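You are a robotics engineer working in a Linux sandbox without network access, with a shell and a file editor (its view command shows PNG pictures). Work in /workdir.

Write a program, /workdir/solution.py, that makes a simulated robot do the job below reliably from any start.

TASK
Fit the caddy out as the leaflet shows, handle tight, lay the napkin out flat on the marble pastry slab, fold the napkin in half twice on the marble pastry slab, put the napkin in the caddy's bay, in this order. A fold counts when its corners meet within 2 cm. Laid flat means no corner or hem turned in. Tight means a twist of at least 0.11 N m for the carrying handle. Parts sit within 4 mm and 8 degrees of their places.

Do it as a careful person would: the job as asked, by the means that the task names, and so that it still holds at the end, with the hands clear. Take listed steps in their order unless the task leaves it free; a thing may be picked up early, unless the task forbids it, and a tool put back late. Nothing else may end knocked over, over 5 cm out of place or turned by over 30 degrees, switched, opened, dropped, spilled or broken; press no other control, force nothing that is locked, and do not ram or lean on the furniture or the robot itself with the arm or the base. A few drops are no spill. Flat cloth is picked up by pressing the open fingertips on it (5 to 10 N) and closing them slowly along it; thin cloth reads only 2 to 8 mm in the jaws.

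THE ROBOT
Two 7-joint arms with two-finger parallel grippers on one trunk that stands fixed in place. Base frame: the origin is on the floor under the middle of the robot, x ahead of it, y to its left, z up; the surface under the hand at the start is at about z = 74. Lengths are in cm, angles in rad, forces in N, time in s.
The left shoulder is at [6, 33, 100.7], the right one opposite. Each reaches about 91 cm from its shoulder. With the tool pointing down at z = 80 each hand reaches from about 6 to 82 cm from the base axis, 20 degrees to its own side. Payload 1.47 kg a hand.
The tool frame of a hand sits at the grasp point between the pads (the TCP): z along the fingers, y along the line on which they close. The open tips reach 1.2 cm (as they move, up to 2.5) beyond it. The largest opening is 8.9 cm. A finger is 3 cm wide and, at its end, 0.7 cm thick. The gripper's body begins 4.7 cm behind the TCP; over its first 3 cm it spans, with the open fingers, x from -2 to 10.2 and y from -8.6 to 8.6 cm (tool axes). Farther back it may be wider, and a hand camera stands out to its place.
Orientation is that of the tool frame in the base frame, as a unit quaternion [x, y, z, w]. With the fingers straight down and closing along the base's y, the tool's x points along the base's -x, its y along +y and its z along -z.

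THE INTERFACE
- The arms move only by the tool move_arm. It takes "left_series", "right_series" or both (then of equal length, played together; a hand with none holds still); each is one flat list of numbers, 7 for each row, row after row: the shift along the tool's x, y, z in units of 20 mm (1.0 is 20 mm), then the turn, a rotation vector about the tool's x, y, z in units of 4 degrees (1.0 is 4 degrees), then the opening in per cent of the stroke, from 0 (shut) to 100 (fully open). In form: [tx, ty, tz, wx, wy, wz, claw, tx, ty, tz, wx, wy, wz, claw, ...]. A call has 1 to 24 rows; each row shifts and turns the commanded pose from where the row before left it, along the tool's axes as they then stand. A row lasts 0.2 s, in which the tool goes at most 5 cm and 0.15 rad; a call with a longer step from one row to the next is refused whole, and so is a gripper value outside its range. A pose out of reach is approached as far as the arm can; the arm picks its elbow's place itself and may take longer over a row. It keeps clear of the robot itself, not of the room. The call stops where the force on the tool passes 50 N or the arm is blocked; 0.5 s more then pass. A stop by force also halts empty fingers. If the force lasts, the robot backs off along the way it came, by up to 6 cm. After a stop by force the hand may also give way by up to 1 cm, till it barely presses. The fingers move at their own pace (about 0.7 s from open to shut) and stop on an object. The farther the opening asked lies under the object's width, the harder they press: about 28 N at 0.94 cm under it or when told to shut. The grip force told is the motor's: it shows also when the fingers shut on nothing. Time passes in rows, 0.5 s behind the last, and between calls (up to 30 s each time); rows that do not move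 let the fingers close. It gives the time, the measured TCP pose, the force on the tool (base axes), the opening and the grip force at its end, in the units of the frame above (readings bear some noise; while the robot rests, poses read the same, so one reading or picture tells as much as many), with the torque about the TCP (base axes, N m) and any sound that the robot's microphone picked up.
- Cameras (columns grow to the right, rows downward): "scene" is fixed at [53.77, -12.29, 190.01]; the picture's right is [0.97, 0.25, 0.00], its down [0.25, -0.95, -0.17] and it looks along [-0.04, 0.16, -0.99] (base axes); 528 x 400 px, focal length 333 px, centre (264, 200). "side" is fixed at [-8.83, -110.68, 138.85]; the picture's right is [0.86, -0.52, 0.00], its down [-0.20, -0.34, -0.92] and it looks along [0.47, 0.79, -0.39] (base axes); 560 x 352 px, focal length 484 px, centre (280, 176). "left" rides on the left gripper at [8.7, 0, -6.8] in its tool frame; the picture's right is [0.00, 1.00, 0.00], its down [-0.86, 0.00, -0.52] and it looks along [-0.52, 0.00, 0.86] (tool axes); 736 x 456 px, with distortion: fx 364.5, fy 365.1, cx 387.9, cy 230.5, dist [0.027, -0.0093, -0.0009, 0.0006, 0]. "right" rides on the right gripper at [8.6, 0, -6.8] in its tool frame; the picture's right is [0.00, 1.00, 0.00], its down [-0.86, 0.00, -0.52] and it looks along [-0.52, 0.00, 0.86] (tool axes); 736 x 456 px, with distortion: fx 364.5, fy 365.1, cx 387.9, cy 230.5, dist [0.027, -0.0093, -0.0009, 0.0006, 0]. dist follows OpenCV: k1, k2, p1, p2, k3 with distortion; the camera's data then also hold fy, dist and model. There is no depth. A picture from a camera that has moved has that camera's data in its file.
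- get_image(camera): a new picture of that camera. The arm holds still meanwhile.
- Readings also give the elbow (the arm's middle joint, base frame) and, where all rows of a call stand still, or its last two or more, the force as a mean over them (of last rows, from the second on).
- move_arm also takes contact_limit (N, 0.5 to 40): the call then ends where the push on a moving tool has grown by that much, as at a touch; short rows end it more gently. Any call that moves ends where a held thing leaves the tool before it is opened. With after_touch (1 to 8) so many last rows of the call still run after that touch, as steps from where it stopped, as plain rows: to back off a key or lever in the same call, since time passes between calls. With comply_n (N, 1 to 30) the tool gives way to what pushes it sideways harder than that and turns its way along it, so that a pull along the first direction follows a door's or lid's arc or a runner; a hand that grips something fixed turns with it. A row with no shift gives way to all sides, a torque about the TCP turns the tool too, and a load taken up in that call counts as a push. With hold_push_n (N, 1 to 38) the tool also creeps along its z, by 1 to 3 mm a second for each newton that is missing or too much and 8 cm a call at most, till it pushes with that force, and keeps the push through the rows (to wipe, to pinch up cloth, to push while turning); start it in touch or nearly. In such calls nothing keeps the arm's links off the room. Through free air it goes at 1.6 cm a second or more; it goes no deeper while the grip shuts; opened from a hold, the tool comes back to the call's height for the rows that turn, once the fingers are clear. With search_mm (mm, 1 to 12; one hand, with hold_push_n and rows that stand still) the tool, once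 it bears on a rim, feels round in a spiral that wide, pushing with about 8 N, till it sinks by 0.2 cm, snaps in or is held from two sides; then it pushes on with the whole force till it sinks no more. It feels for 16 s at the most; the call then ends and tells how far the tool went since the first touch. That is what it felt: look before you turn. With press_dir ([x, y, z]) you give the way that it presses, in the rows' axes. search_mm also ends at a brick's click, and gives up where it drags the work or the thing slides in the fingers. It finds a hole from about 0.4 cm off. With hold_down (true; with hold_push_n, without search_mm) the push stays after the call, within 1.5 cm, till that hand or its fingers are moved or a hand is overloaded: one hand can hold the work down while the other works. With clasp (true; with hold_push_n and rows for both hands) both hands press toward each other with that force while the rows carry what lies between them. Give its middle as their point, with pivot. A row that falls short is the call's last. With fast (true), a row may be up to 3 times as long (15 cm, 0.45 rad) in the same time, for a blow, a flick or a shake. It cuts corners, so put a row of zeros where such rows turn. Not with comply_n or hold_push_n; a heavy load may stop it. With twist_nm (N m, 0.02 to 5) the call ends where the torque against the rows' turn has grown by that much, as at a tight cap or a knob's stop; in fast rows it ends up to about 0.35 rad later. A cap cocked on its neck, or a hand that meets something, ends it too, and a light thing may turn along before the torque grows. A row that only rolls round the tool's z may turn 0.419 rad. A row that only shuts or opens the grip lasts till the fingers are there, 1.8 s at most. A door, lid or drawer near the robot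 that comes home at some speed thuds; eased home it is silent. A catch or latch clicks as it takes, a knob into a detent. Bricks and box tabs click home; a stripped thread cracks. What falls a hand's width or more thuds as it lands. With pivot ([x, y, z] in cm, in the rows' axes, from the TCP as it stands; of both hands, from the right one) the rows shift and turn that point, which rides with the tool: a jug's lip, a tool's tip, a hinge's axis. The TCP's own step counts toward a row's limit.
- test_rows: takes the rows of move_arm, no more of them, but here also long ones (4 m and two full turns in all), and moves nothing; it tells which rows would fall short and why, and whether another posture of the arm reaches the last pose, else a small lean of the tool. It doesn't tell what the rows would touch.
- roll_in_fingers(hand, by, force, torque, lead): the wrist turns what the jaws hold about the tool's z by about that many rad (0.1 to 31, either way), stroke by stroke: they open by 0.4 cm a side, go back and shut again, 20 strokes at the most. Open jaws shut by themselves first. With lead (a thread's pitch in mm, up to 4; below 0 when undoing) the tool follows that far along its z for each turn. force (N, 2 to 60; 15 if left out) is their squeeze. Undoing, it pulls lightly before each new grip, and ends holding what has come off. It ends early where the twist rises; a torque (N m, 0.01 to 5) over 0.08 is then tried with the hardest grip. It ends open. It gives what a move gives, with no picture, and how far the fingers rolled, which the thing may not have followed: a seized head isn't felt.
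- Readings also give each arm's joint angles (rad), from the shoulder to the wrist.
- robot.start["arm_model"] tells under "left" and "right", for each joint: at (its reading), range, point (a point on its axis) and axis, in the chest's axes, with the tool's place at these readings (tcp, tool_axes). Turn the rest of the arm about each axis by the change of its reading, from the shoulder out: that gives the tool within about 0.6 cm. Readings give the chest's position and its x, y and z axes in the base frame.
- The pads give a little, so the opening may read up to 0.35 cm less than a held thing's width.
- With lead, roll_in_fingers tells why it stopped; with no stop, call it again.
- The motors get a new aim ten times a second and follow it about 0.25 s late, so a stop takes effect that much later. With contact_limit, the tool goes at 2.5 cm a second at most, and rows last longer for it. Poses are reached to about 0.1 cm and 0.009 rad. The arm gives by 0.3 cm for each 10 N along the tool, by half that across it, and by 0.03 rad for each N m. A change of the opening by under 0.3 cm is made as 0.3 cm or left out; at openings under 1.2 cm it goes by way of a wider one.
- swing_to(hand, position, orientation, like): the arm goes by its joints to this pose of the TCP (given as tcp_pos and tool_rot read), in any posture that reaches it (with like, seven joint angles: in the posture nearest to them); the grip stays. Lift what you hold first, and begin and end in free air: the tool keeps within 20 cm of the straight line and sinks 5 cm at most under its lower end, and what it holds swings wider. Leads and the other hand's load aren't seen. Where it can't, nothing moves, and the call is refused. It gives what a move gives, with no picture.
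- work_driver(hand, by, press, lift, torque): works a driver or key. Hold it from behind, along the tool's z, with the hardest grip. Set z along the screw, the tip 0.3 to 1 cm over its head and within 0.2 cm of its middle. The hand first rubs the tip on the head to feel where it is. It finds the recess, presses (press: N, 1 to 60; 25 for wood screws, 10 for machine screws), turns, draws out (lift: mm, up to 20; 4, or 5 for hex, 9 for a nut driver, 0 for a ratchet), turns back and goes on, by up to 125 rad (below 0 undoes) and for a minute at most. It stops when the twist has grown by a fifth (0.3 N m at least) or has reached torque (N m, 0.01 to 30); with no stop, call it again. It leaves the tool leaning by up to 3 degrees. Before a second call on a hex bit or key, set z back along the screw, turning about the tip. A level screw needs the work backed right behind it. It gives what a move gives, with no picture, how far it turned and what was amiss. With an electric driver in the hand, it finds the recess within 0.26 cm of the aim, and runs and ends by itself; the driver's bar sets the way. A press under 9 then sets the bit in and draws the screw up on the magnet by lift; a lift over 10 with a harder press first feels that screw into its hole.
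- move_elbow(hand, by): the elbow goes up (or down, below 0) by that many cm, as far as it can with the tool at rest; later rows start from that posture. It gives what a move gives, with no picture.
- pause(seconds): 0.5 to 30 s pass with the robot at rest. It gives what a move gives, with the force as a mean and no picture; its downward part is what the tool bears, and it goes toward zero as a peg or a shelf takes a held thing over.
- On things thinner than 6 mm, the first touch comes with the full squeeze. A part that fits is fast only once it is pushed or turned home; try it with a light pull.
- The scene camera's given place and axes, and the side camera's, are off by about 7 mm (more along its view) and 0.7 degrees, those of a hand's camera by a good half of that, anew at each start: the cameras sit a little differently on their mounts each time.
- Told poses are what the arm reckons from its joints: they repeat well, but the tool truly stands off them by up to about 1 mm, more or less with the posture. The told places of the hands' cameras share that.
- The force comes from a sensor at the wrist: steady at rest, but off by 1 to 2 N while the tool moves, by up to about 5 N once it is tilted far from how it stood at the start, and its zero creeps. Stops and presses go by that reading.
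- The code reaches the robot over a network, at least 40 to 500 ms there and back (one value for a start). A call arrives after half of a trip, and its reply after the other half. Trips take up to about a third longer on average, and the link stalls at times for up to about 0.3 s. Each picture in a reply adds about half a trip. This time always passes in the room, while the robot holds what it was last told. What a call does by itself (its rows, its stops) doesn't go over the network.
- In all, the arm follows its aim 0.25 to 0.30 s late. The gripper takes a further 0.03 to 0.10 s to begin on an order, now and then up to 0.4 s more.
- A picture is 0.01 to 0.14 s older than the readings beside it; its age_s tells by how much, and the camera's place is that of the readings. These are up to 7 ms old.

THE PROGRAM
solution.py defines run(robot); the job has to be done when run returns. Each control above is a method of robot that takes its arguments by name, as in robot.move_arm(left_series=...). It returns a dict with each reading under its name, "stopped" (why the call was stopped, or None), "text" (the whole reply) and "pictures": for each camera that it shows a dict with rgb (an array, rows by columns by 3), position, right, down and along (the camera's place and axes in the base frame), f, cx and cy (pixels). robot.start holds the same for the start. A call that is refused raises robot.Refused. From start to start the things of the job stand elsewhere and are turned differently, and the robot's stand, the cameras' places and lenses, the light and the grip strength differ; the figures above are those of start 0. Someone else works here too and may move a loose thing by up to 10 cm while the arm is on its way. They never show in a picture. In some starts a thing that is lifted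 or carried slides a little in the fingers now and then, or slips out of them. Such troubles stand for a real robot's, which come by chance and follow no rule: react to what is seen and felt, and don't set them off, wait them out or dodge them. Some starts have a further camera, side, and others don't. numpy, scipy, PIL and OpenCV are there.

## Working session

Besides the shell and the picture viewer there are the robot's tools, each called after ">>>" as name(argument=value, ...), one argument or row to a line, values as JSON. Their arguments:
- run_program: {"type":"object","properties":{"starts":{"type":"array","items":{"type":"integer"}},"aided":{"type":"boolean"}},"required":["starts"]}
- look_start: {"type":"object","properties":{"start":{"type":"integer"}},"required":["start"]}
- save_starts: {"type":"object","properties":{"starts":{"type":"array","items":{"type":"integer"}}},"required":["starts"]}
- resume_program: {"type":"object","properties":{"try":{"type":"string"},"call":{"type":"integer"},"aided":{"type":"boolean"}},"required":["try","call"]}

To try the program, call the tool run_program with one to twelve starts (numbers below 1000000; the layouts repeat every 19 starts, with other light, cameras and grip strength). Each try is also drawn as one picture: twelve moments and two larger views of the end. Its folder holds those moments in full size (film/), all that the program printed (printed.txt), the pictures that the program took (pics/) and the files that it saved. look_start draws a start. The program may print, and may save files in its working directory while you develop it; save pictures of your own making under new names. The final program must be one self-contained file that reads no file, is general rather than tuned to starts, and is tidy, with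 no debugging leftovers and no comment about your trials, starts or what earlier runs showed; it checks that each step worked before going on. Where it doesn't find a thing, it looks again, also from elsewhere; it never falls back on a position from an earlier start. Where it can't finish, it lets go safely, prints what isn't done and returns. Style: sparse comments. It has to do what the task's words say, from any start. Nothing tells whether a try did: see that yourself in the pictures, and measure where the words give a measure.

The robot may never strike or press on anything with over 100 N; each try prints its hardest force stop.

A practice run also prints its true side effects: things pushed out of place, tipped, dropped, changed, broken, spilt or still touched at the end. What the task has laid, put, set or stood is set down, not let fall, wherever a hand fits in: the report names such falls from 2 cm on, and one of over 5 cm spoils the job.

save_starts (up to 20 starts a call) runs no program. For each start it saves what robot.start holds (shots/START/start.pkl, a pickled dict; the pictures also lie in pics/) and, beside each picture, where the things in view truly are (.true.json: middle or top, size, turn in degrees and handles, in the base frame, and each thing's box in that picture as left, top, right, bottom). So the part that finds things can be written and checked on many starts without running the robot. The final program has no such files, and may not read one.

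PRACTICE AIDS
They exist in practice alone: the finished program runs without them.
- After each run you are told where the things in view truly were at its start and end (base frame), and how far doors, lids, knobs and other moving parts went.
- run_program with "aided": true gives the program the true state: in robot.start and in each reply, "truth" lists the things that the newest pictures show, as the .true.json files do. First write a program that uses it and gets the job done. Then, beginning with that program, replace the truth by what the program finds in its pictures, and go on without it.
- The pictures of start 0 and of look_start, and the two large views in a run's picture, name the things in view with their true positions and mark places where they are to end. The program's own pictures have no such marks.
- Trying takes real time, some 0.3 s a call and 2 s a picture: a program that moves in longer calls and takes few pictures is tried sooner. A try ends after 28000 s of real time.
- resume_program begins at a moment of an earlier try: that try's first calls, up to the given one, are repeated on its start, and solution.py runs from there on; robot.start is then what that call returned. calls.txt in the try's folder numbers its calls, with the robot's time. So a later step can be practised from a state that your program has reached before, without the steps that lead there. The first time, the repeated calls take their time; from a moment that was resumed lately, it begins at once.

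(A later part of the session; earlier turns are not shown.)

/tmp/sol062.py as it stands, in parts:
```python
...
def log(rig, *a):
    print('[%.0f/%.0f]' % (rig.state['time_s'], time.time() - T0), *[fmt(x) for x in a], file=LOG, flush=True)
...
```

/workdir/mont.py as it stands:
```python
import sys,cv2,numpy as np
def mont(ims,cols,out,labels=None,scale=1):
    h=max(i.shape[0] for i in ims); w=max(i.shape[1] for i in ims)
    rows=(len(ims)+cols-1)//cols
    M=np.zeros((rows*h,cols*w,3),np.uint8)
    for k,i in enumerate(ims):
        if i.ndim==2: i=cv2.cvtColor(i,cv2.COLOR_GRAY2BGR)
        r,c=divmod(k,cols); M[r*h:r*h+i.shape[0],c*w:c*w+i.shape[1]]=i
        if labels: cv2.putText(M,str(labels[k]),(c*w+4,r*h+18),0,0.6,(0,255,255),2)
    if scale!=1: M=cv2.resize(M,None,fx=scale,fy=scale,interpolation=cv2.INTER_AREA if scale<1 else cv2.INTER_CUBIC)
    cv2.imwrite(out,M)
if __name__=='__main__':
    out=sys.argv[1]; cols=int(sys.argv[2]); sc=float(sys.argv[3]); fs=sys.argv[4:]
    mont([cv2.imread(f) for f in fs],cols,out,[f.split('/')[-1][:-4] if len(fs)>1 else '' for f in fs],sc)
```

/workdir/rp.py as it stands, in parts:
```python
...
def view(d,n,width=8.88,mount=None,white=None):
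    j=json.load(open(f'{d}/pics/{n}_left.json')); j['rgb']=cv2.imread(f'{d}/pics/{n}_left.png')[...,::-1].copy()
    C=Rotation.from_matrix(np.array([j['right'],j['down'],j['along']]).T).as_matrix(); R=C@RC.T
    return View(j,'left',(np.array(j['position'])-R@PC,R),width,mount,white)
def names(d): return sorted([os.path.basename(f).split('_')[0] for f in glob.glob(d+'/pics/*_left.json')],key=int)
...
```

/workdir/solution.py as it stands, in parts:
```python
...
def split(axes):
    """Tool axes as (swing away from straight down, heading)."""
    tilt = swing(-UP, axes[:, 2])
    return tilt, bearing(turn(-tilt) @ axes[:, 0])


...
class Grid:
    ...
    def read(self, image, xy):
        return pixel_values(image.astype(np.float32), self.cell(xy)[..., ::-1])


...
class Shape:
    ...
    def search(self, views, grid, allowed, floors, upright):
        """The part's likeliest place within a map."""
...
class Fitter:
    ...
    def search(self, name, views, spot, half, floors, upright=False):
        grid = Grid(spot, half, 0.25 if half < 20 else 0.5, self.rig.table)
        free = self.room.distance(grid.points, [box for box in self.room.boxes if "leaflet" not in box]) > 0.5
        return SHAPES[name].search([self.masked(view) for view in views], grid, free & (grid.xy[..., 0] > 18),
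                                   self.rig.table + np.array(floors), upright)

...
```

```bash
cd /workdir; grep -n "log(" src/parts_do_063.py | sed -n 1,30p | cut -c1-200; for d in runs/063_start* runs/062_start*; do echo $d; grep -iE "caught|lower|peck|push|roll" $d/log.txt 2>/dev/null | sed -n '1,7p' | cut -c1-130 | tr '\n' '|'; echo; done | head -60
```

```text
92:            log(self.rig, 'caddy', find_caddy.info, caddy and (caddy.centre, np.degrees(caddy.angle)), TRUTH.get('table caddy'))
103:            log(self.rig, ' caddy', caddy.centre - old.centre, np.degrees(caddy.angle - old.angle), share)
122:                log(self.rig, 'found', NPIC[0], name, place.foot, place.axis, place.edges, place.score, 'ERR', err(name, place))
137:        log(self.rig, 'studied', NPIC[0], name, place.foot, place.axis, place.edges, place.score, 'ERR', err(name, place))
200:        log(rig, ' grasp', margin, position, split(axes), opening, len(ways))
208:        log(rig, 'close', NPIC[0], name, place.foot - before.foot, place.axis, place.edges, place.score, 'ERR', err(name, place))
218:        log(rig, ' shut', rig.width(hand), rig.force(hand), rig.pose(hand)[0] - position)
251:        log(rig, 'held', NPIC[0], name, view.pose[1].T @ (place.foot - expected.foot), place.axis - expected.axis, place.edges, place.score, 'ERR', err(name, place), rig.width(self.hand))
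256:            log(rig, ' SLID', view.pose[1].T @ (place.foot - expected.foot), place.edges, place.score, 'ERR', err(name, place))
264:            log(rig, ' pot', pot.foot - seat.foot, pot.edges, 'ERR', err('mustard pot', pot))
283:        log(rig, ' caught', pushes, free)
300:            log(rig, ' lowered', self.placed(held).foot - foot, rig.force(hand))
303:                log(rig, ' pressed', self.placed(held).foot - foot, rig.force(hand))
324:            log(rig, 'roll', rig.pose(self.hand)[0], rig.width(self.hand), stopped, rig.state.get("fingers rolled"))
344:        log(rig, ' aside', [option[0] for option in options], position, split(axes))
355:        log(rig, ' setting', margin, pose[0], split(pose[1]))
374:        log(self.rig, 'seated', NPIC[0], name, place.foot - seat.foot, place.tilt, place.edges, place.score, 'ERR', err(name, place), 'GOAL', err(name, seat))
runs/063_start76
[72/134]  lowered [-0.08, 0.02, 0.26] [0.6, -0.2, 0.7]|[78/149]  caught [-2.47, 0.69] [0.18, 0.07, -0.05]|[86/165]  lowered [-0.04, -0.01, 0.28] [0.3, -0.1, 0.6]|[92/180]  caught [-2.75, 0.68] [0.2, -0.08, -0.26]|[95/188]  lowered [0.18, -0.01, 0.26] [0.0, 0.1, 0.2]|[101/202]  caught [-2.52, 0.78] [0.2, -0.08, -0.26]|[104/209]  lowered [0.1, 0.27, 0.77] [0.3, -0.2, 0.1]|
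runs/063_start77
[85/155]  lowered [-0.03, 0.06, 0.77] [0.2, -0.1, -0.3]|[91/168]  caught [-2.12, 0.74] [0.11, -0.07, -0.13]|[98/183]  lowered [-0.04, 0.04, 0.69] [0.0, 0.1, -0.3]|[104/197]  caught [-2.02, 3.34] [0.2, -0.16, -0.26]|[168/310] roll [33.94, 7.32, 85.21] 3.8 None 18.33|[188/344] roll [33.95, 7.35, 85.22] 3.75 the twist at the wrist rose to the torque asked for 0.35|[209/386]  lowered [0.05, -0.0, 0.02] [-0.2, -0.6, -0.3]|
runs/063_start78
[345/618]  lowered [0.02, -0.03, 0.29] [-0.2, 0.4, 0.1]|[351/634]  caught [-3.38, 0.07] [-0.52, 0.17, -0.67]|[358/649]  lowered [0.01, -0.07, 0.81] [-0.6, 0.1, 0.2]|[365/662]  caught [0.0, -0.13] [-0.49, 0.07, -0.57]|[368/668]  lowered [0.21, 0.02, 0.8] [-0.5, 0.2, -0.2]|[373/680]  lowered [0.07, 0.18, 0.31] [0.0, 0.4, -0.2]|[479/866] roll [49.93, 18.03, 85.5] 3.77 the twist at the wrist rose to the torque asked for 18.13|
runs/063_start79
[75/136]  lowered [-0.08, 0.03, 0.33] [-0.1, -0.4, 0.2]|[82/151]  caught [-2.57, 0.52] [0.03, -0.1, -0.16]|[89/168]  lowered [-0.07, -0.07, 0.32] [0.2, -0.5, 0.4]|[96/184]  caught [-2.59, 1.26] [0.06, -0.15, -0.47]|[160/311] roll [46.04, -3.7, 85.44] 3.78 None 18.68|[180/347] roll [46.04, -3.68, 85.45] 3.78 the twist at the wrist rose to the torque asked for 0.19|[203/393]  lowered [0.02, 0.02, -0.06] [-0.4, -0.2, 0.3]|
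runs/063_start80
[81/139]  lowered [-0.02, 0.03, 0.32] [-0.4, 0.0, 0.7]|[88/151]  caught [-3.83, 1.33] [-0.11, 0.03, -0.01]|[152/269] roll [50.51, 17.83, 85.4] 3.77 None 18.33|[165/292] roll [50.45, 17.8, 85.42] 3.77 the twist at the wrist rose to the torque asked for 0.52|[243/429]  lowered [0.0, -0.0, -0.02] [0.3, -0.4, 0.4]|[271/476]  lowered [-0.03, -0.06, -0.0] [0.3, -0.3, 0.7]|[299/528]  lowered [0.05, 0.03, -0.01] [0.5, -0.3, 0.9]|
runs/063_start81
[83/150]  lowered [0.01, 0.06, 0.27] [-0.5, 0.0, 0.8]|[90/166]  caught [-3.23, 0.03] [-0.38, 0.31, -0.4]|[98/183]  lowered [-0.07, 0.05, 0.28] [-0.4, 0.5, 0.3]|[105/196]  caught [-3.5, -0.13] [-0.38, 0.23, -0.27]|[108/203]  lowered [0.24, 0.16, 0.78] [-0.3, 0.3, 0.5]|[113/215]  lowered [0.12, 0.1, 0.78] [-0.3, 0.2, 0.2]|[118/227]  lowered [-0.14, 0.25, 0.77] [-0.3, 0.4, 0.4]|
runs/063_start83
[85/155]  lowered [0.02, 0.03, 0.3] [0.3, -0.7, 0.3]|[93/173]  caught [-2.92, 0.22] [-0.19, 0.03, -0.36]|[101/190]  lowered [0.09, 0.01, 0.31] [-0.2, 0.3, 0.5]|[107/205]  caught [-3.0, 1.07] [0.04, 0.13, -0.5]|[110/211]  lowered [0.32, 0.11, 0.77] [-0.1, 0.0, 0.1]|[115/221]  lowered [-0.05, 0.17, 0.78] [0.1, 0.2, -0.4]|[119/231]  lowered [-0.22, 0.19, 0.77] [0.2, 0.1, -0.1]|
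runs/063_start85
[119/227]  lowered [0.09, 0.01, 0.74] [0.3, 1.0, 0.9]|[125/241]  caught [-0.03, 0.49] [-0.12, 0.31, 0.3]|[132/259]  lowered [-0.01, -0.0, 0.76] [0.2, 0.8, 0.9]|[138/274]  caught [-0.05, -0.13] [0.01, 0.73, 0.12]|[141/280]  lowered [0.18, -0.08, 0.77] [0.2, 0.2, 0.7]|[146/290]  lowered [0.1, 0.21, 0.74] [-0.2, 0.3, 0.6]|[150/300]  lowered [-0.15, 0.21, 0.76] [0.0, 0.8, 1.1]|
runs/063_start89
[117/210]  lowered [-0.03, 0.05, 0.75] [-0.1, -0.3, 0.7]|[123/222]  caught [0.07, 0.1] [-0.25, -0.38, 0.01]|[130/236]  lowered [-0.02, -0.01, 0.71] [-0.2, -0.1, 1.2]|[136/247]  caught [-0.16, 0.17] [-0.07, -0.26, 0.2]|[139/253]  lowered [0.18, 0.02, 0.69] [-0.3, -0.2, 0.9]|[144/262]  lowered [0.05, 0.08, 0.7] [0.0, -0.2, 0.6]|[148/271]  lowered [-0.07, 0.21, 0.69] [-0.3, -0.7, 0.6]|
runs/063_start91

runs/063_start93
[410/713]  lowered [-0.01, 0.04, 0.39] [0.2, 0.1, -0.2]|[417/728]  caught [-2.08, 0.66] [0.29, 0.0, -0.33]|[426/750]  lowered [-0.01, 0.0, 0.41] [0.6, -0.1, 0.4]|[432/765]  caught [-0.94, 4.02] [0.41, 0.51, -0.41]|[436/770]  lowered [0.23, -0.01, 0.91] [0.0, 0.4, 0.2]|[441/780]  lowered [0.18, 0.17, 0.92] [0.3, 0.3, 0.7]|[446/791]  lowered [-0.11, 0.26, 0.9] [0.4, 0.4, 0.9]|
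runs/063_start94
[148/258]  lowered [0.08, 0.02, 0.6] [0.5, 0.2, 0.7]|[155/272]  caught [-0.82, 0.24] [0.16, 0.26, 0.01]|[163/289]  lowered [-0.04, -0.13, 0.11] [0.1, -0.1, 1.0]|[264/462] roll [60.01, 18.72, 85.27] 3.75 None 18.15|[286/490] roll [60.04, 18.74, 85.27] 3.75 the twist at the wrist rose to the torque asked for 0.52|[309/534]  lowered [0.05, -0.08, -0.02] [0.6, 0.1, 0.7]|[333/576]  lowered [0.01, 0.03, -0.02] [0.1, -0.1, 0.5]|
runs/062_start60

runs/062_start63

runs/062_start65

runs/062_start66

runs/062_start67

runs/062_start69

runs/062_start70

runs/062_start71

runs/062_start72

runs/062_start73

runs/062_start74

runs/062_start75

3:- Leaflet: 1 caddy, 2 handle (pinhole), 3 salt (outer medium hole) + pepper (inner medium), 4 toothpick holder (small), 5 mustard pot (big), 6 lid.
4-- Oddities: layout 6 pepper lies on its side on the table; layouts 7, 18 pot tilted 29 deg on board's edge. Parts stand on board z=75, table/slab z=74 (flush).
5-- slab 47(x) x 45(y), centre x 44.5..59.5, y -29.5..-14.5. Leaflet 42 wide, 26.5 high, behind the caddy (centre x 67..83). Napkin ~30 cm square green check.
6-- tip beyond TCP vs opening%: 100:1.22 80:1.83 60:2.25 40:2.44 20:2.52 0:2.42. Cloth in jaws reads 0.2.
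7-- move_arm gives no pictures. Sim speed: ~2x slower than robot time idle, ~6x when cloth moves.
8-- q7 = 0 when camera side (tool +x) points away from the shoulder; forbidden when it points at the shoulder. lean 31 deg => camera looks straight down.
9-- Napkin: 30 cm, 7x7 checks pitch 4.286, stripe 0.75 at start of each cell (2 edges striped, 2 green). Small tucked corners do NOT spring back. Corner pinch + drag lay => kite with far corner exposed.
--
```

```bash
cd /workdir; grep -ln "search_mm" src/*.py runs/0[0-2]*/solution.py 2>/dev/null | head -20 | tr '\n' ' '; echo; python - <<'E'
import re,glob
for d in sorted(glob.glob('runs/063_start*'))+sorted(glob.glob('runs/0[3-5]*_start*')):
    try: L=open(d+'/log.txt').read().split('\n')
    except: continue
    out=[]
    for l in L:
        if ' roll' in l: out.append('ROLL'); break
        m=re.search(r'pressed \[(.*?)\] \[(.*?)\]',l)
        if m:
            v=[float(x) for x in m[1].split(',')]; f=[float(x) for x in m[2].split(',')]; out.append('(%.2f %.2f|%.2f f%.0f,%.0f)'%(v[0],v[1],v[2],f[0],f[1]))
        m=re.search(r'caught \[(.*?)\]',l)
        if m: out.append('C['+m[1]+']')
        if 'held' in l and 'handle' in l: out.append('\n    H'+re.search(r'handle (\[.*?\])',l)[1])
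        if 'SLID' in l: out.append('SLID')
    if out and '063' in d: print(d,' '.join(out)[:900])
E
```

```text
runs/008_start0/solution.py runs/008_start1/solution.py runs/008_start10/solution.py runs/008_start14/solution.py runs/008_start15/solution.py runs/008_start16/solution.py runs/008_start18/solution.py runs/008_start2/solution.py runs/008_start4/solution.py runs/008_start6/solution.py runs/008_start7/solution.py runs/008_start9/solution.py runs/009_start106/solution.py runs/009_start126/solution.py runs/009_start146/solution.py runs/009_start169/solution.py runs/009_start205/solution.py runs/009_start25/solution.py runs/009_start26/solution.py runs/009_start306/solution.py 
runs/063_start76 
    H[-0.06, 0.12, 0.01] (-0.02 -0.02|0.26 f-2,1) C[-2.47, 0.69] 
    H[-0.03, 0.15, 0.01] (-0.04 -0.01|0.28 f-2,1) C[-2.75, 0.68] (0.18 -0.03|0.26 f-2,2) C[-2.52, 0.78] (0.15 0.22|0.76 f-1,1) (-0.08 0.16|0.77 f-1,1) (-0.19 -0.03|0.76 f-1,1) (-0.09 -0.13|0.77 f-1,1) (0.09 -0.20|0.27 f-2,2) ROLL
runs/063_start77 
    H[-0.05, -0.04, 0.01] (0.03 0.04|0.28 f-1,1) C[-2.12, 0.74] 
    H[-0.12, 0.06, 0.02] (-0.02 0.04|0.29 f-1,1) C[-2.02, 3.34] ROLL
runs/063_start78 
    H[0.09, 0.02, 0.0] 
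    H[0.03, 0.03, 0.0] (0.02 -0.03|0.28 f-1,1) C[-3.38, 0.07] 
    H[-0.0, 0.06, 0.0] (0.05 -0.07|0.81 f-1,0) C[0.0, -0.13] (0.23 0.01|0.80 f-1,1) (0.06 0.18|0.30 f-2,1) ROLL
runs/063_start79 
    H[-0.03, 0.01, 0.0] (-0.06 0.01|0.33 f-2,1) C[-2.57, 0.52] 
    H[-0.04, 0.12, 0.0] (-0.06 -0.08|0.32 f-2,1) C[-2.59, 1.26] ROLL
runs/063_start80 
    H[-0.05, 0.0, 0.01] (-0.03 0.02|0.32 f-3,2) C[-3.83, 1.33] ROLL
runs/063_start81 
    H[-0.08, -0.05, 0.01] (0.02 0.05|0.27 f-3,2) C[-3.23, 0.03] 
    H[-0.21, 0.06, 0.0] (-0.06 0.04|0.28 f-3,1) C[-3.5, -0.13] (0.28 0.17|0.77 f-2,1) (0.15 0.11|0.77 f-2,1) (-0.10 0.22|0.77 f-2,1) (-0.22 0.04|0.29 f-3,1) ROLL
runs/063_start83 
    H[-0.0, -0.02, 0.01] (0.04 0.02|0.30 f0,-1) C[-2.92, 0.22] 
    H[0.03, -0.03, 0.02] (0.13 -0.00|0.31 f-2,2) C[-3.0, 1.07] (0.35 0.09|0.76 f-1,0) (0.07 0.14|0.78 f-1,0) (-0.15 0.18|0.76 f-1,1) (-0.18 -0.07|0.77 f-1,0) (-0.05 -0.14|0.76 f-1,1) (0.10 -0.19|0.75 f-2,0) (0.02 -0.00|0.75 f-1,0) 
    H[-0.61, 0.12, -0.0] SLID (-0.07 -0.00|0.28 f-3,0) C[-2.46, 0.55] (0.29 0.12|0.75 f-2,1) (0.09 0.15|0.76 f-2,1) (-0.11 0.11|0.74 f-2,0) (-0.18 0.03|0.75 f-1,0) (-0.05 -0.22|0.26 f-2,1) ROLL
runs/063_start85 
    H[-0.04, 0.01, 0.01] 
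    H[0.42, 0.0, -0.15] SLID (0.14 -0.01|0.73 f-1,0) C[-0.03, 0.49] 
    H[0.04, 0.05, -0.02] (0.07 -0.00|0.74 f-1,1) C[-0.05, -0.13] (0.22 -0.11|0.74 f-1,0) (0.12 0.21|0.73 f-2,0) (-0.15 0.22|0.74 f-2,0) (-0.18 0.02|0.77 f-1,1) (-0.15 -0.24|0.75 f-1,1) (0.23 -0.16|0.73 f-2,1) (-0.08 -0.01|0.75 f-1,1) 
    H[0.1, -0.05, -0.1] (0.05 -0.00|0.78 f-1,0) C[-0.31, -0.18] (0.33 -0.01|0.78 f-1,1) (0.00 0.18|0.78 f-2,1) (-0.01 0.19|0.77 f-1,-0) (-0.22 0.03|0.79 f-2,1) (-0.04 -0.23|0.78 f-1,1) (0.09 -0.15|0.76 f-1,0) (0.00 -0.05|0.79 f-1,1) (0.38 0.03|0.78 f-2,1) (0.35 0.27|0.78 f-2,1) (0.07 0.39|0.80 f-1,0) (-0.21 0.36|0.79 f-2,0) (-0.34 0.08|0.76 f-1,1) (-0.37 -0.10|0.75 f-1,1) (-0.23 -0.39|0.74 f-2,1) (0.12 -0.38|0.73 f-1,0) (0.29 -0.29|0.74 f-1,0) 
    H[0.15, 0.21, -0.05] (0.15 -0.05|0.71 f-1,0) C[-0.15, 0.17] 
    H[0.05, -0.02, -0.01] (0.12 0.09|0.70 f-1,1) C[-0.1
runs/063_start89 
    H[0.05, -0.05, 0.01] 
    H[-0.13, -0.13, 0.13] (-0.01 0.05|0.74 f-0,-0) C[0.07, 0.1] 
    H[-0.12, 0.02, 0.11] (0.01 0.01|0.69 f-1,-0) C[-0.16, 0.17] (0.21 0.01|0.69 f-1,-0) (0.07 0.10|0.69 f-1,-0) (-0.07 0.22|0.68 f-1,-0) ROLL
runs/063_start91 
    H[-0.01, 0.02, 0.02]
runs/063_start93 
    H[-0.12, -0.0, 0.01] 
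    H[0.44, 0.13, -0.07] SLID (-0.01 0.05|0.38 f-2,1) C[-2.08, 0.66] 
    H[0.3, 0.13, -0.02] (0.00 -0.00|0.40 f-1,1) C[-0.94, 4.02] (0.24 -0.04|0.90 f-1,1) (0.18 0.16|0.91 f-0,-0) (-0.09 0.24|0.89 f-1,1) (-0.23 0.12|0.40 f0,2) ROLL
runs/063_start94 
    H[0.01, 0.05, 0.0] 
    H[-0.36, -0.08, 0.21] SLID (0.10 0.02|0.59 f-1,1) C[-0.82, 0.24] 
    H[-0.35, -0.08, 0.2] SLID ROLL
```

```bash
cd /workdir; python - <<'E'
import cv2
from mont import mont
L=[(1023,'104'),(1023,'121'),(1023,'129'),(1023,'140'),(1023,'174'),(1023,'267'),(1023,'278'),(1023,'1005'),(1019,'407'),(1019,'422'),(1019,'432'),(1019,'435'),(1024,'205'),(1024,'226'),(1024,'233'),(1024,'260')]
ims=[cv2.imread(f'runs/067_start{s}/pics/{n}_left.png')[:,110:660] for s,n in L]
mont(ims,4,'m.png',[f'{s}_{n}' for s,n in L],0.8)
E
cat > r2.py <<'E'
from rp import *
for s,lo,hi in ((1023,100,280),(1019,380,460),(1024,186,262)):
    d=f'runs/067_start{s}'
    for n in names(d):
        if lo<=int(n)<=hi:
            P,R=view(d,n).pose
            if P[2]<92: print(s,n,P,'swing',np.degrees(split(R)[0]),'head %.0f'%np.degrees(split(R)[1]),'z',R[:,2],'y',R[:,1])
E
python r2.py; sed -n 1,150p src/room.py
```

```text
1023 121 [28.86 30.16 83.97] swing [-54.42  17.8    0.  ] head -120 z [-0.26 -0.8  -0.54] y [-0.89  0.41 -0.18]
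1023 129 [50.07 18.07 85.04] swing [-30.99  -6.7    0.  ] head 102 z [ 0.11 -0.51 -0.85] y [0.98 0.2  0.01]
1023 140 [50.14 18.28 85.05] swing [-30.92  -6.62   0.  ] head 102 z [ 0.11 -0.51 -0.85] y [0.98 0.2  0.  ]
1023 174 [50.21 18.44 85.1 ] swing [-30.7   -6.62   0.  ] head 102 z [ 0.11 -0.51 -0.85] y [0.98 0.2  0.  ]
1023 260 [29.23 29.95 83.99] swing [-55.44  17.66   0.  ] head -119 z [-0.26 -0.81 -0.53] y [-0.9   0.4  -0.17]
1023 267 [50.19 18.2  85.13] swing [-30.48  -6.97   0.  ] head 102 z [ 0.12 -0.51 -0.85] y [0.98 0.21 0.01]
1023 278 [50.05 18.59 85.05] swing [-30.42  -6.98   0.  ] head 102 z [ 0.12 -0.51 -0.86] y [0.98 0.21 0.01]
1019 410 [40.89 47.44 87.06] swing [ 0.   -0.11  0.  ] head -120 z [ 0.  0. -1.] y [-0.86  0.5  -0.  ]
1019 435 [57.34 44.72 82.92] swing [  9.56 -38.76   0.  ] head -76 z [ 0.62  0.15 -0.77] y [-0.74 -0.19 -0.64]
1019 459 [57.91 44.85 82.87] swing [ 11.94 -48.7    0.  ] head -76 z [ 0.75  0.18 -0.64] y [-0.62 -0.15 -0.77]
1024 205 [54.46 48.44 83.6 ] swing [-0.32 19.3   0.  ] head 1 z [-0.33 -0.01 -0.94] y [ 0.02 -1.   -0.  ]
1024 233 [40.27 24.28 83.63] swing [-22.35  62.59   0.  ] head -161 z [-0.86 -0.31 -0.4 ] y [-0.33  0.94 -0.  ]
1024 260 [40.3  24.39 83.63] swing [-22.27  62.71   0.  ] head -160 z [-0.86 -0.31 -0.4 ] y [-0.33  0.94 -0.  ]
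# ---------------------------------------------------------------- room for the hands

# The hand behind its fingers as spheres (x, y, z, radius) in the tool's axes.
BODY = np.array([(0, 0, -6.7, 2.0), (0, 3.3, -6.7, 2.0), (0, -3.3, -6.7, 2.0), (0, 6.5, -6.8, 2.2),
                 (0, -6.5, -6.8, 2.2), (4.2, 0, -7.0, 2.3), (8.0, 1.6, -7.1, 2.5), (8.0, -1.6, -7.1, 2.5),
                 (6, 0, -12, 3.0), (0, 0, -12, 4.4), (0, 0, -18, 5.2), (0, 0, -25, 5.5)])
FOREARM, UPPER_ARM, LINKS = 35.1, 29.8, np.linspace(0, 1, 5)
ARM_RADII = np.concatenate([BODY[:, 3], np.full(len(LINKS), 6.0)])
WRIST_RANGE = 2.85
AMPLE = 3.0


def finger_shape(width):
    y, tip = width / 2, tip_length(width)
    one = np.array([(x, y + 0.38, tip - 0.4, 0.42) for x in (-1.1, 0, 1.1)]
                   + [(x, y + 0.6, tip - 1.7, 0.62) for x in (-0.9, 0.9)]
                   + [(x, y + 1.1, tip - 3.4, 1.1) for x in (-0.5, 0.5)] + [(0, y + 2.0, -3.4, 1.9)])
    return np.concatenate([one, one * (1, -1, 1, 1)])


SOLID_HAND = np.concatenate([finger_shape(width) for width in (STROKE, 6, 3, 0)])


class Room:
    """Boxes with rounded sides that the hands keep clear of, and ways between them."""

    def __init__(self, rig):
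        self.rig, self.boxes = rig, {}
        self.brink = Rect((0, -999), -np.pi / 2)

    def add(self, name, rect, top, radius=0.0):
        self.boxes[name] = rect, top, radius

    def distance(self, points, skip=()):
        nearest = np.full(points.shape[:-1], 99.0)
        for name, (rect, top, radius) in self.boxes.items():
            if name not in skip:
                beside = np.linalg.norm(np.maximum(abs(rect.local(points)) - rect.size / 2, 0), axis=-1)
                nearest = np.minimum(nearest, np.hypot(np.maximum(beside - radius, 0), np.maximum(points[..., 2] - top, 0)))
        return nearest

    def arm(self, hand, positions, axes):
        body = positions[:, None] + BODY[:, :3] @ axes.transpose(0, 2, 1)
        back = self.rig.shoulder[hand] - body[:, -1]
        wrist = body[:, -1] + 7.6 * unit(back - axes[..., 2] * (back * axes[..., 2]).sum(1, keepdims=True))
        span = np.linalg.norm(self.rig.shoulder[hand] - wrist, axis=1, keepdims=True)
        way, along = (self.rig.shoulder[hand] - wrist) / span, (span ** 2 + FOREARM ** 2 - UPPER_ARM ** 2) / (2 * span)
        forearm = along * way + np.sqrt(np.maximum(FOREARM ** 2 - along ** 2, 0)) * unit(UP - way * way[:, 2:])
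        return np.concatenate([body, wrist[:, None] + LINKS[:, None] * forearm[:, None]], 1)

    def margins(self, hand, positions, axes, front, skip=(), floor=None):
        """The least room left in each pose by the arm and by the spheres at its front."""
        arm, ahead = self.arm(hand, positions, axes), positions[:, None] + front[:, :3] @ axes.transpose(0, 2, 1)
        beside, above = self.brink.local(arm)[..., 0], arm[..., 2] - max(self.rig.table, floor or 0)
        room = [4 * self.rig.slack(hand, positions, axes),
                (self.distance(np.concatenate([arm, ahead], 1), skip) - np.append(ARM_RADII, front[:, 3])).min(1),
                (np.hypot(np.maximum(beside, 0), np.maximum(above, 0)) - ARM_RADII).min(1)]
        if floor:
            room.append((ahead[..., 2] - front[:, 3]).min(1) - floor + 0.4)
        return np.min(room, axis=0)

    def travel(self, hand, goal, front, floor, skip=(), grip=None, wanted=2.0):
        """Takes a hand to a pose by the lowest way that leaves the wanted room."""
        rig = self.rig
        start, ways = rig.pose(hand), []
        other = self.arm(OTHER[hand], *(part[None] for part in rig.pose(OTHER[hand])))[0]
        lowest = min((p + front[:, :3] @ axes.T)[:, 2].min() - p[2] for p, axes in (start, goal)) - front[:, 3].min()
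        pose_at = rig.leg(hand, start, goal, rig.wrist(hand), 1)[1]
        aside = at(across(unit((goal[0] - start[0])[:2])), 0)
        options = lattice((0, 1.5, 3, 5, 8, 12, 17, 26), (0, -6, 6, -12, 12), (0.5, 1, 0))
        for lift, detour, turned in sorted(options, key=lambda option: abs(option) @ (1, 0.15, 0)):
            first, last = (rig.in_reach(hand, at(p, max(p[2], floor + 0.7 - lowest + lift)), axes) for p, axes in (start, goal))
            middle = rig.in_reach(hand, (first[0] + last[0]) / 2 + detour * aside, pose_at(turned)[1])
            way = [first, (*middle, grip), last, goal]
            trace = rig.trace([{hand: stop} for stop in way], 1.5)[hand]
            positions, axes = (np.array(column) for column in list(zip(*trace))[:2])
            level = np.linalg.norm(positions[:, None, :2] - [start[0][:2], goal[0][:2]], axis=-1).min(1) > 1.0
            level |= np.array([min(norm(r - start[1]), norm(r - goal[1])) > 0.2 for r in axes])
            apart = np.linalg.norm(self.arm(hand, positions, axes)[:, :, None] - other, axis=-1) - ARM_RADII[:, None] - ARM_RADII
            margin = np.minimum(self.margins(hand, positions, axes, front, skip), apart.min((1, 2)))[level].min(initial=AMPLE)
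            ways.append((margin - 0.002 * len(ways), way))
            if margin > wanted:
                break
        rig.go(hand, *max(ways, key=lambda way: way[0])[1])

    def reach(self, hand, goal, grip=None):
        self.travel(hand, goal, SOLID_HAND, self.rig.table + 9, grip=grip)

    def park(self, hand):
        """Takes a hand out of the way, after the other one if that blocks it."""
        rig, other = self.rig, OTHER[hand]
        if norm(rig.pose(hand)[0] - rig.parked(hand)[0]) < 1:
            return
        for mover in (hand, other, hand):
            with suppress(Halted):
                self.reach(mover, rig.parked(mover), 100)
                if mover == hand:
                    return
        self.unwind(hand)

    def rebend(self, hand, position, axes):
        """Goes to a pose by the arm's joints, with the elbow over the line from the shoulder to the hand."""
        rig = self.rig
        rig.call("swing_to", hand=hand, position=position.tolist(), orientation=Rotation.from_matrix(axes).as_quat().tolist(),
                 like=[float(rig.yaw[hand] * rig.outward(hand, position)), -0.3, 0.0, 2.1, 0.0, 1.5, 0.0])

    def unwind(self, hand):
        rig, (position, axes) = self.rig, self.rig.parked(hand)
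        with suppress(Halted):
            rig.go(hand, rig.above(hand, 44))
        self.rebend(hand, at(position, rig.table + 44), axes)
        rig.go(hand, (position, axes))

    def wound(self, hand, limit):
        """Whether the arm's elbow has wandered this far to the side, or its wrist has flipped."""
        joints = self.rig.state[hand + "_joint angles"]
        return abs(joints[2]) > limit or joints[5] < -0.2

    def straighten(self, hand):
        if self.wound(hand, 1.2):
            self.park(hand)
            if self.wound(hand, 1.0):
                with suppress(Halted):
                    self.unwind(hand)

    def view(self, hand, spot, height, offset):
        try:
            self.reach(hand, self.rig.over(hand, spot, height, offset), 100)
        except Halted:
            self.park(hand)
            self.straighten(hand)
            self.reach(hand, self.rig.over(hand, spot, height, offset), 100)
        return self.rig.look(hand)

    def postures(self, grips, leans, front, stiffness):
        """For hands given as (fingertips, heading, wrist) the best of their (lean, toward): score and axes."""
        options = []
        for hand, (tips, heading, wrist) in grips.items():
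            choices = np.array(leans(hand, tips, heading))
            axes = tool(heading, choices[:, 0], choices[:, 1])
            positions = tips - TIP * axes[..., 2]
            most = min(AMPLE, 10 * (WRIST_RANGE - abs(wrist)), (norm((tips - self.rig.shoulder[hand])[:2]) - 19) / 2)
            margin = np.minimum(self.margins(hand, positions, axes, front), most)
            options.append((margin, choices[:, 0] ** 2 - choices[:, 0].min() ** 2, axes, self.arm(hand, positions, axes)))
        score, cost = options[0][:2]
        if len(options) == 2:
            (margin0, cost0, _, arm0), (margin1, cost1, _, arm1) = options
            apart = np.linalg.norm(arm0[:, None, :, None] - arm1[None, :, None], axis=-1)
            apart = (apart - ARM_RADII[:, None] - ARM_RADII).min((2, 3))
            score, cost = np.minimum(np.minimum.outer(margin0, margin1), apart - 1.0), np.add.outer(cost0, cost1)
```

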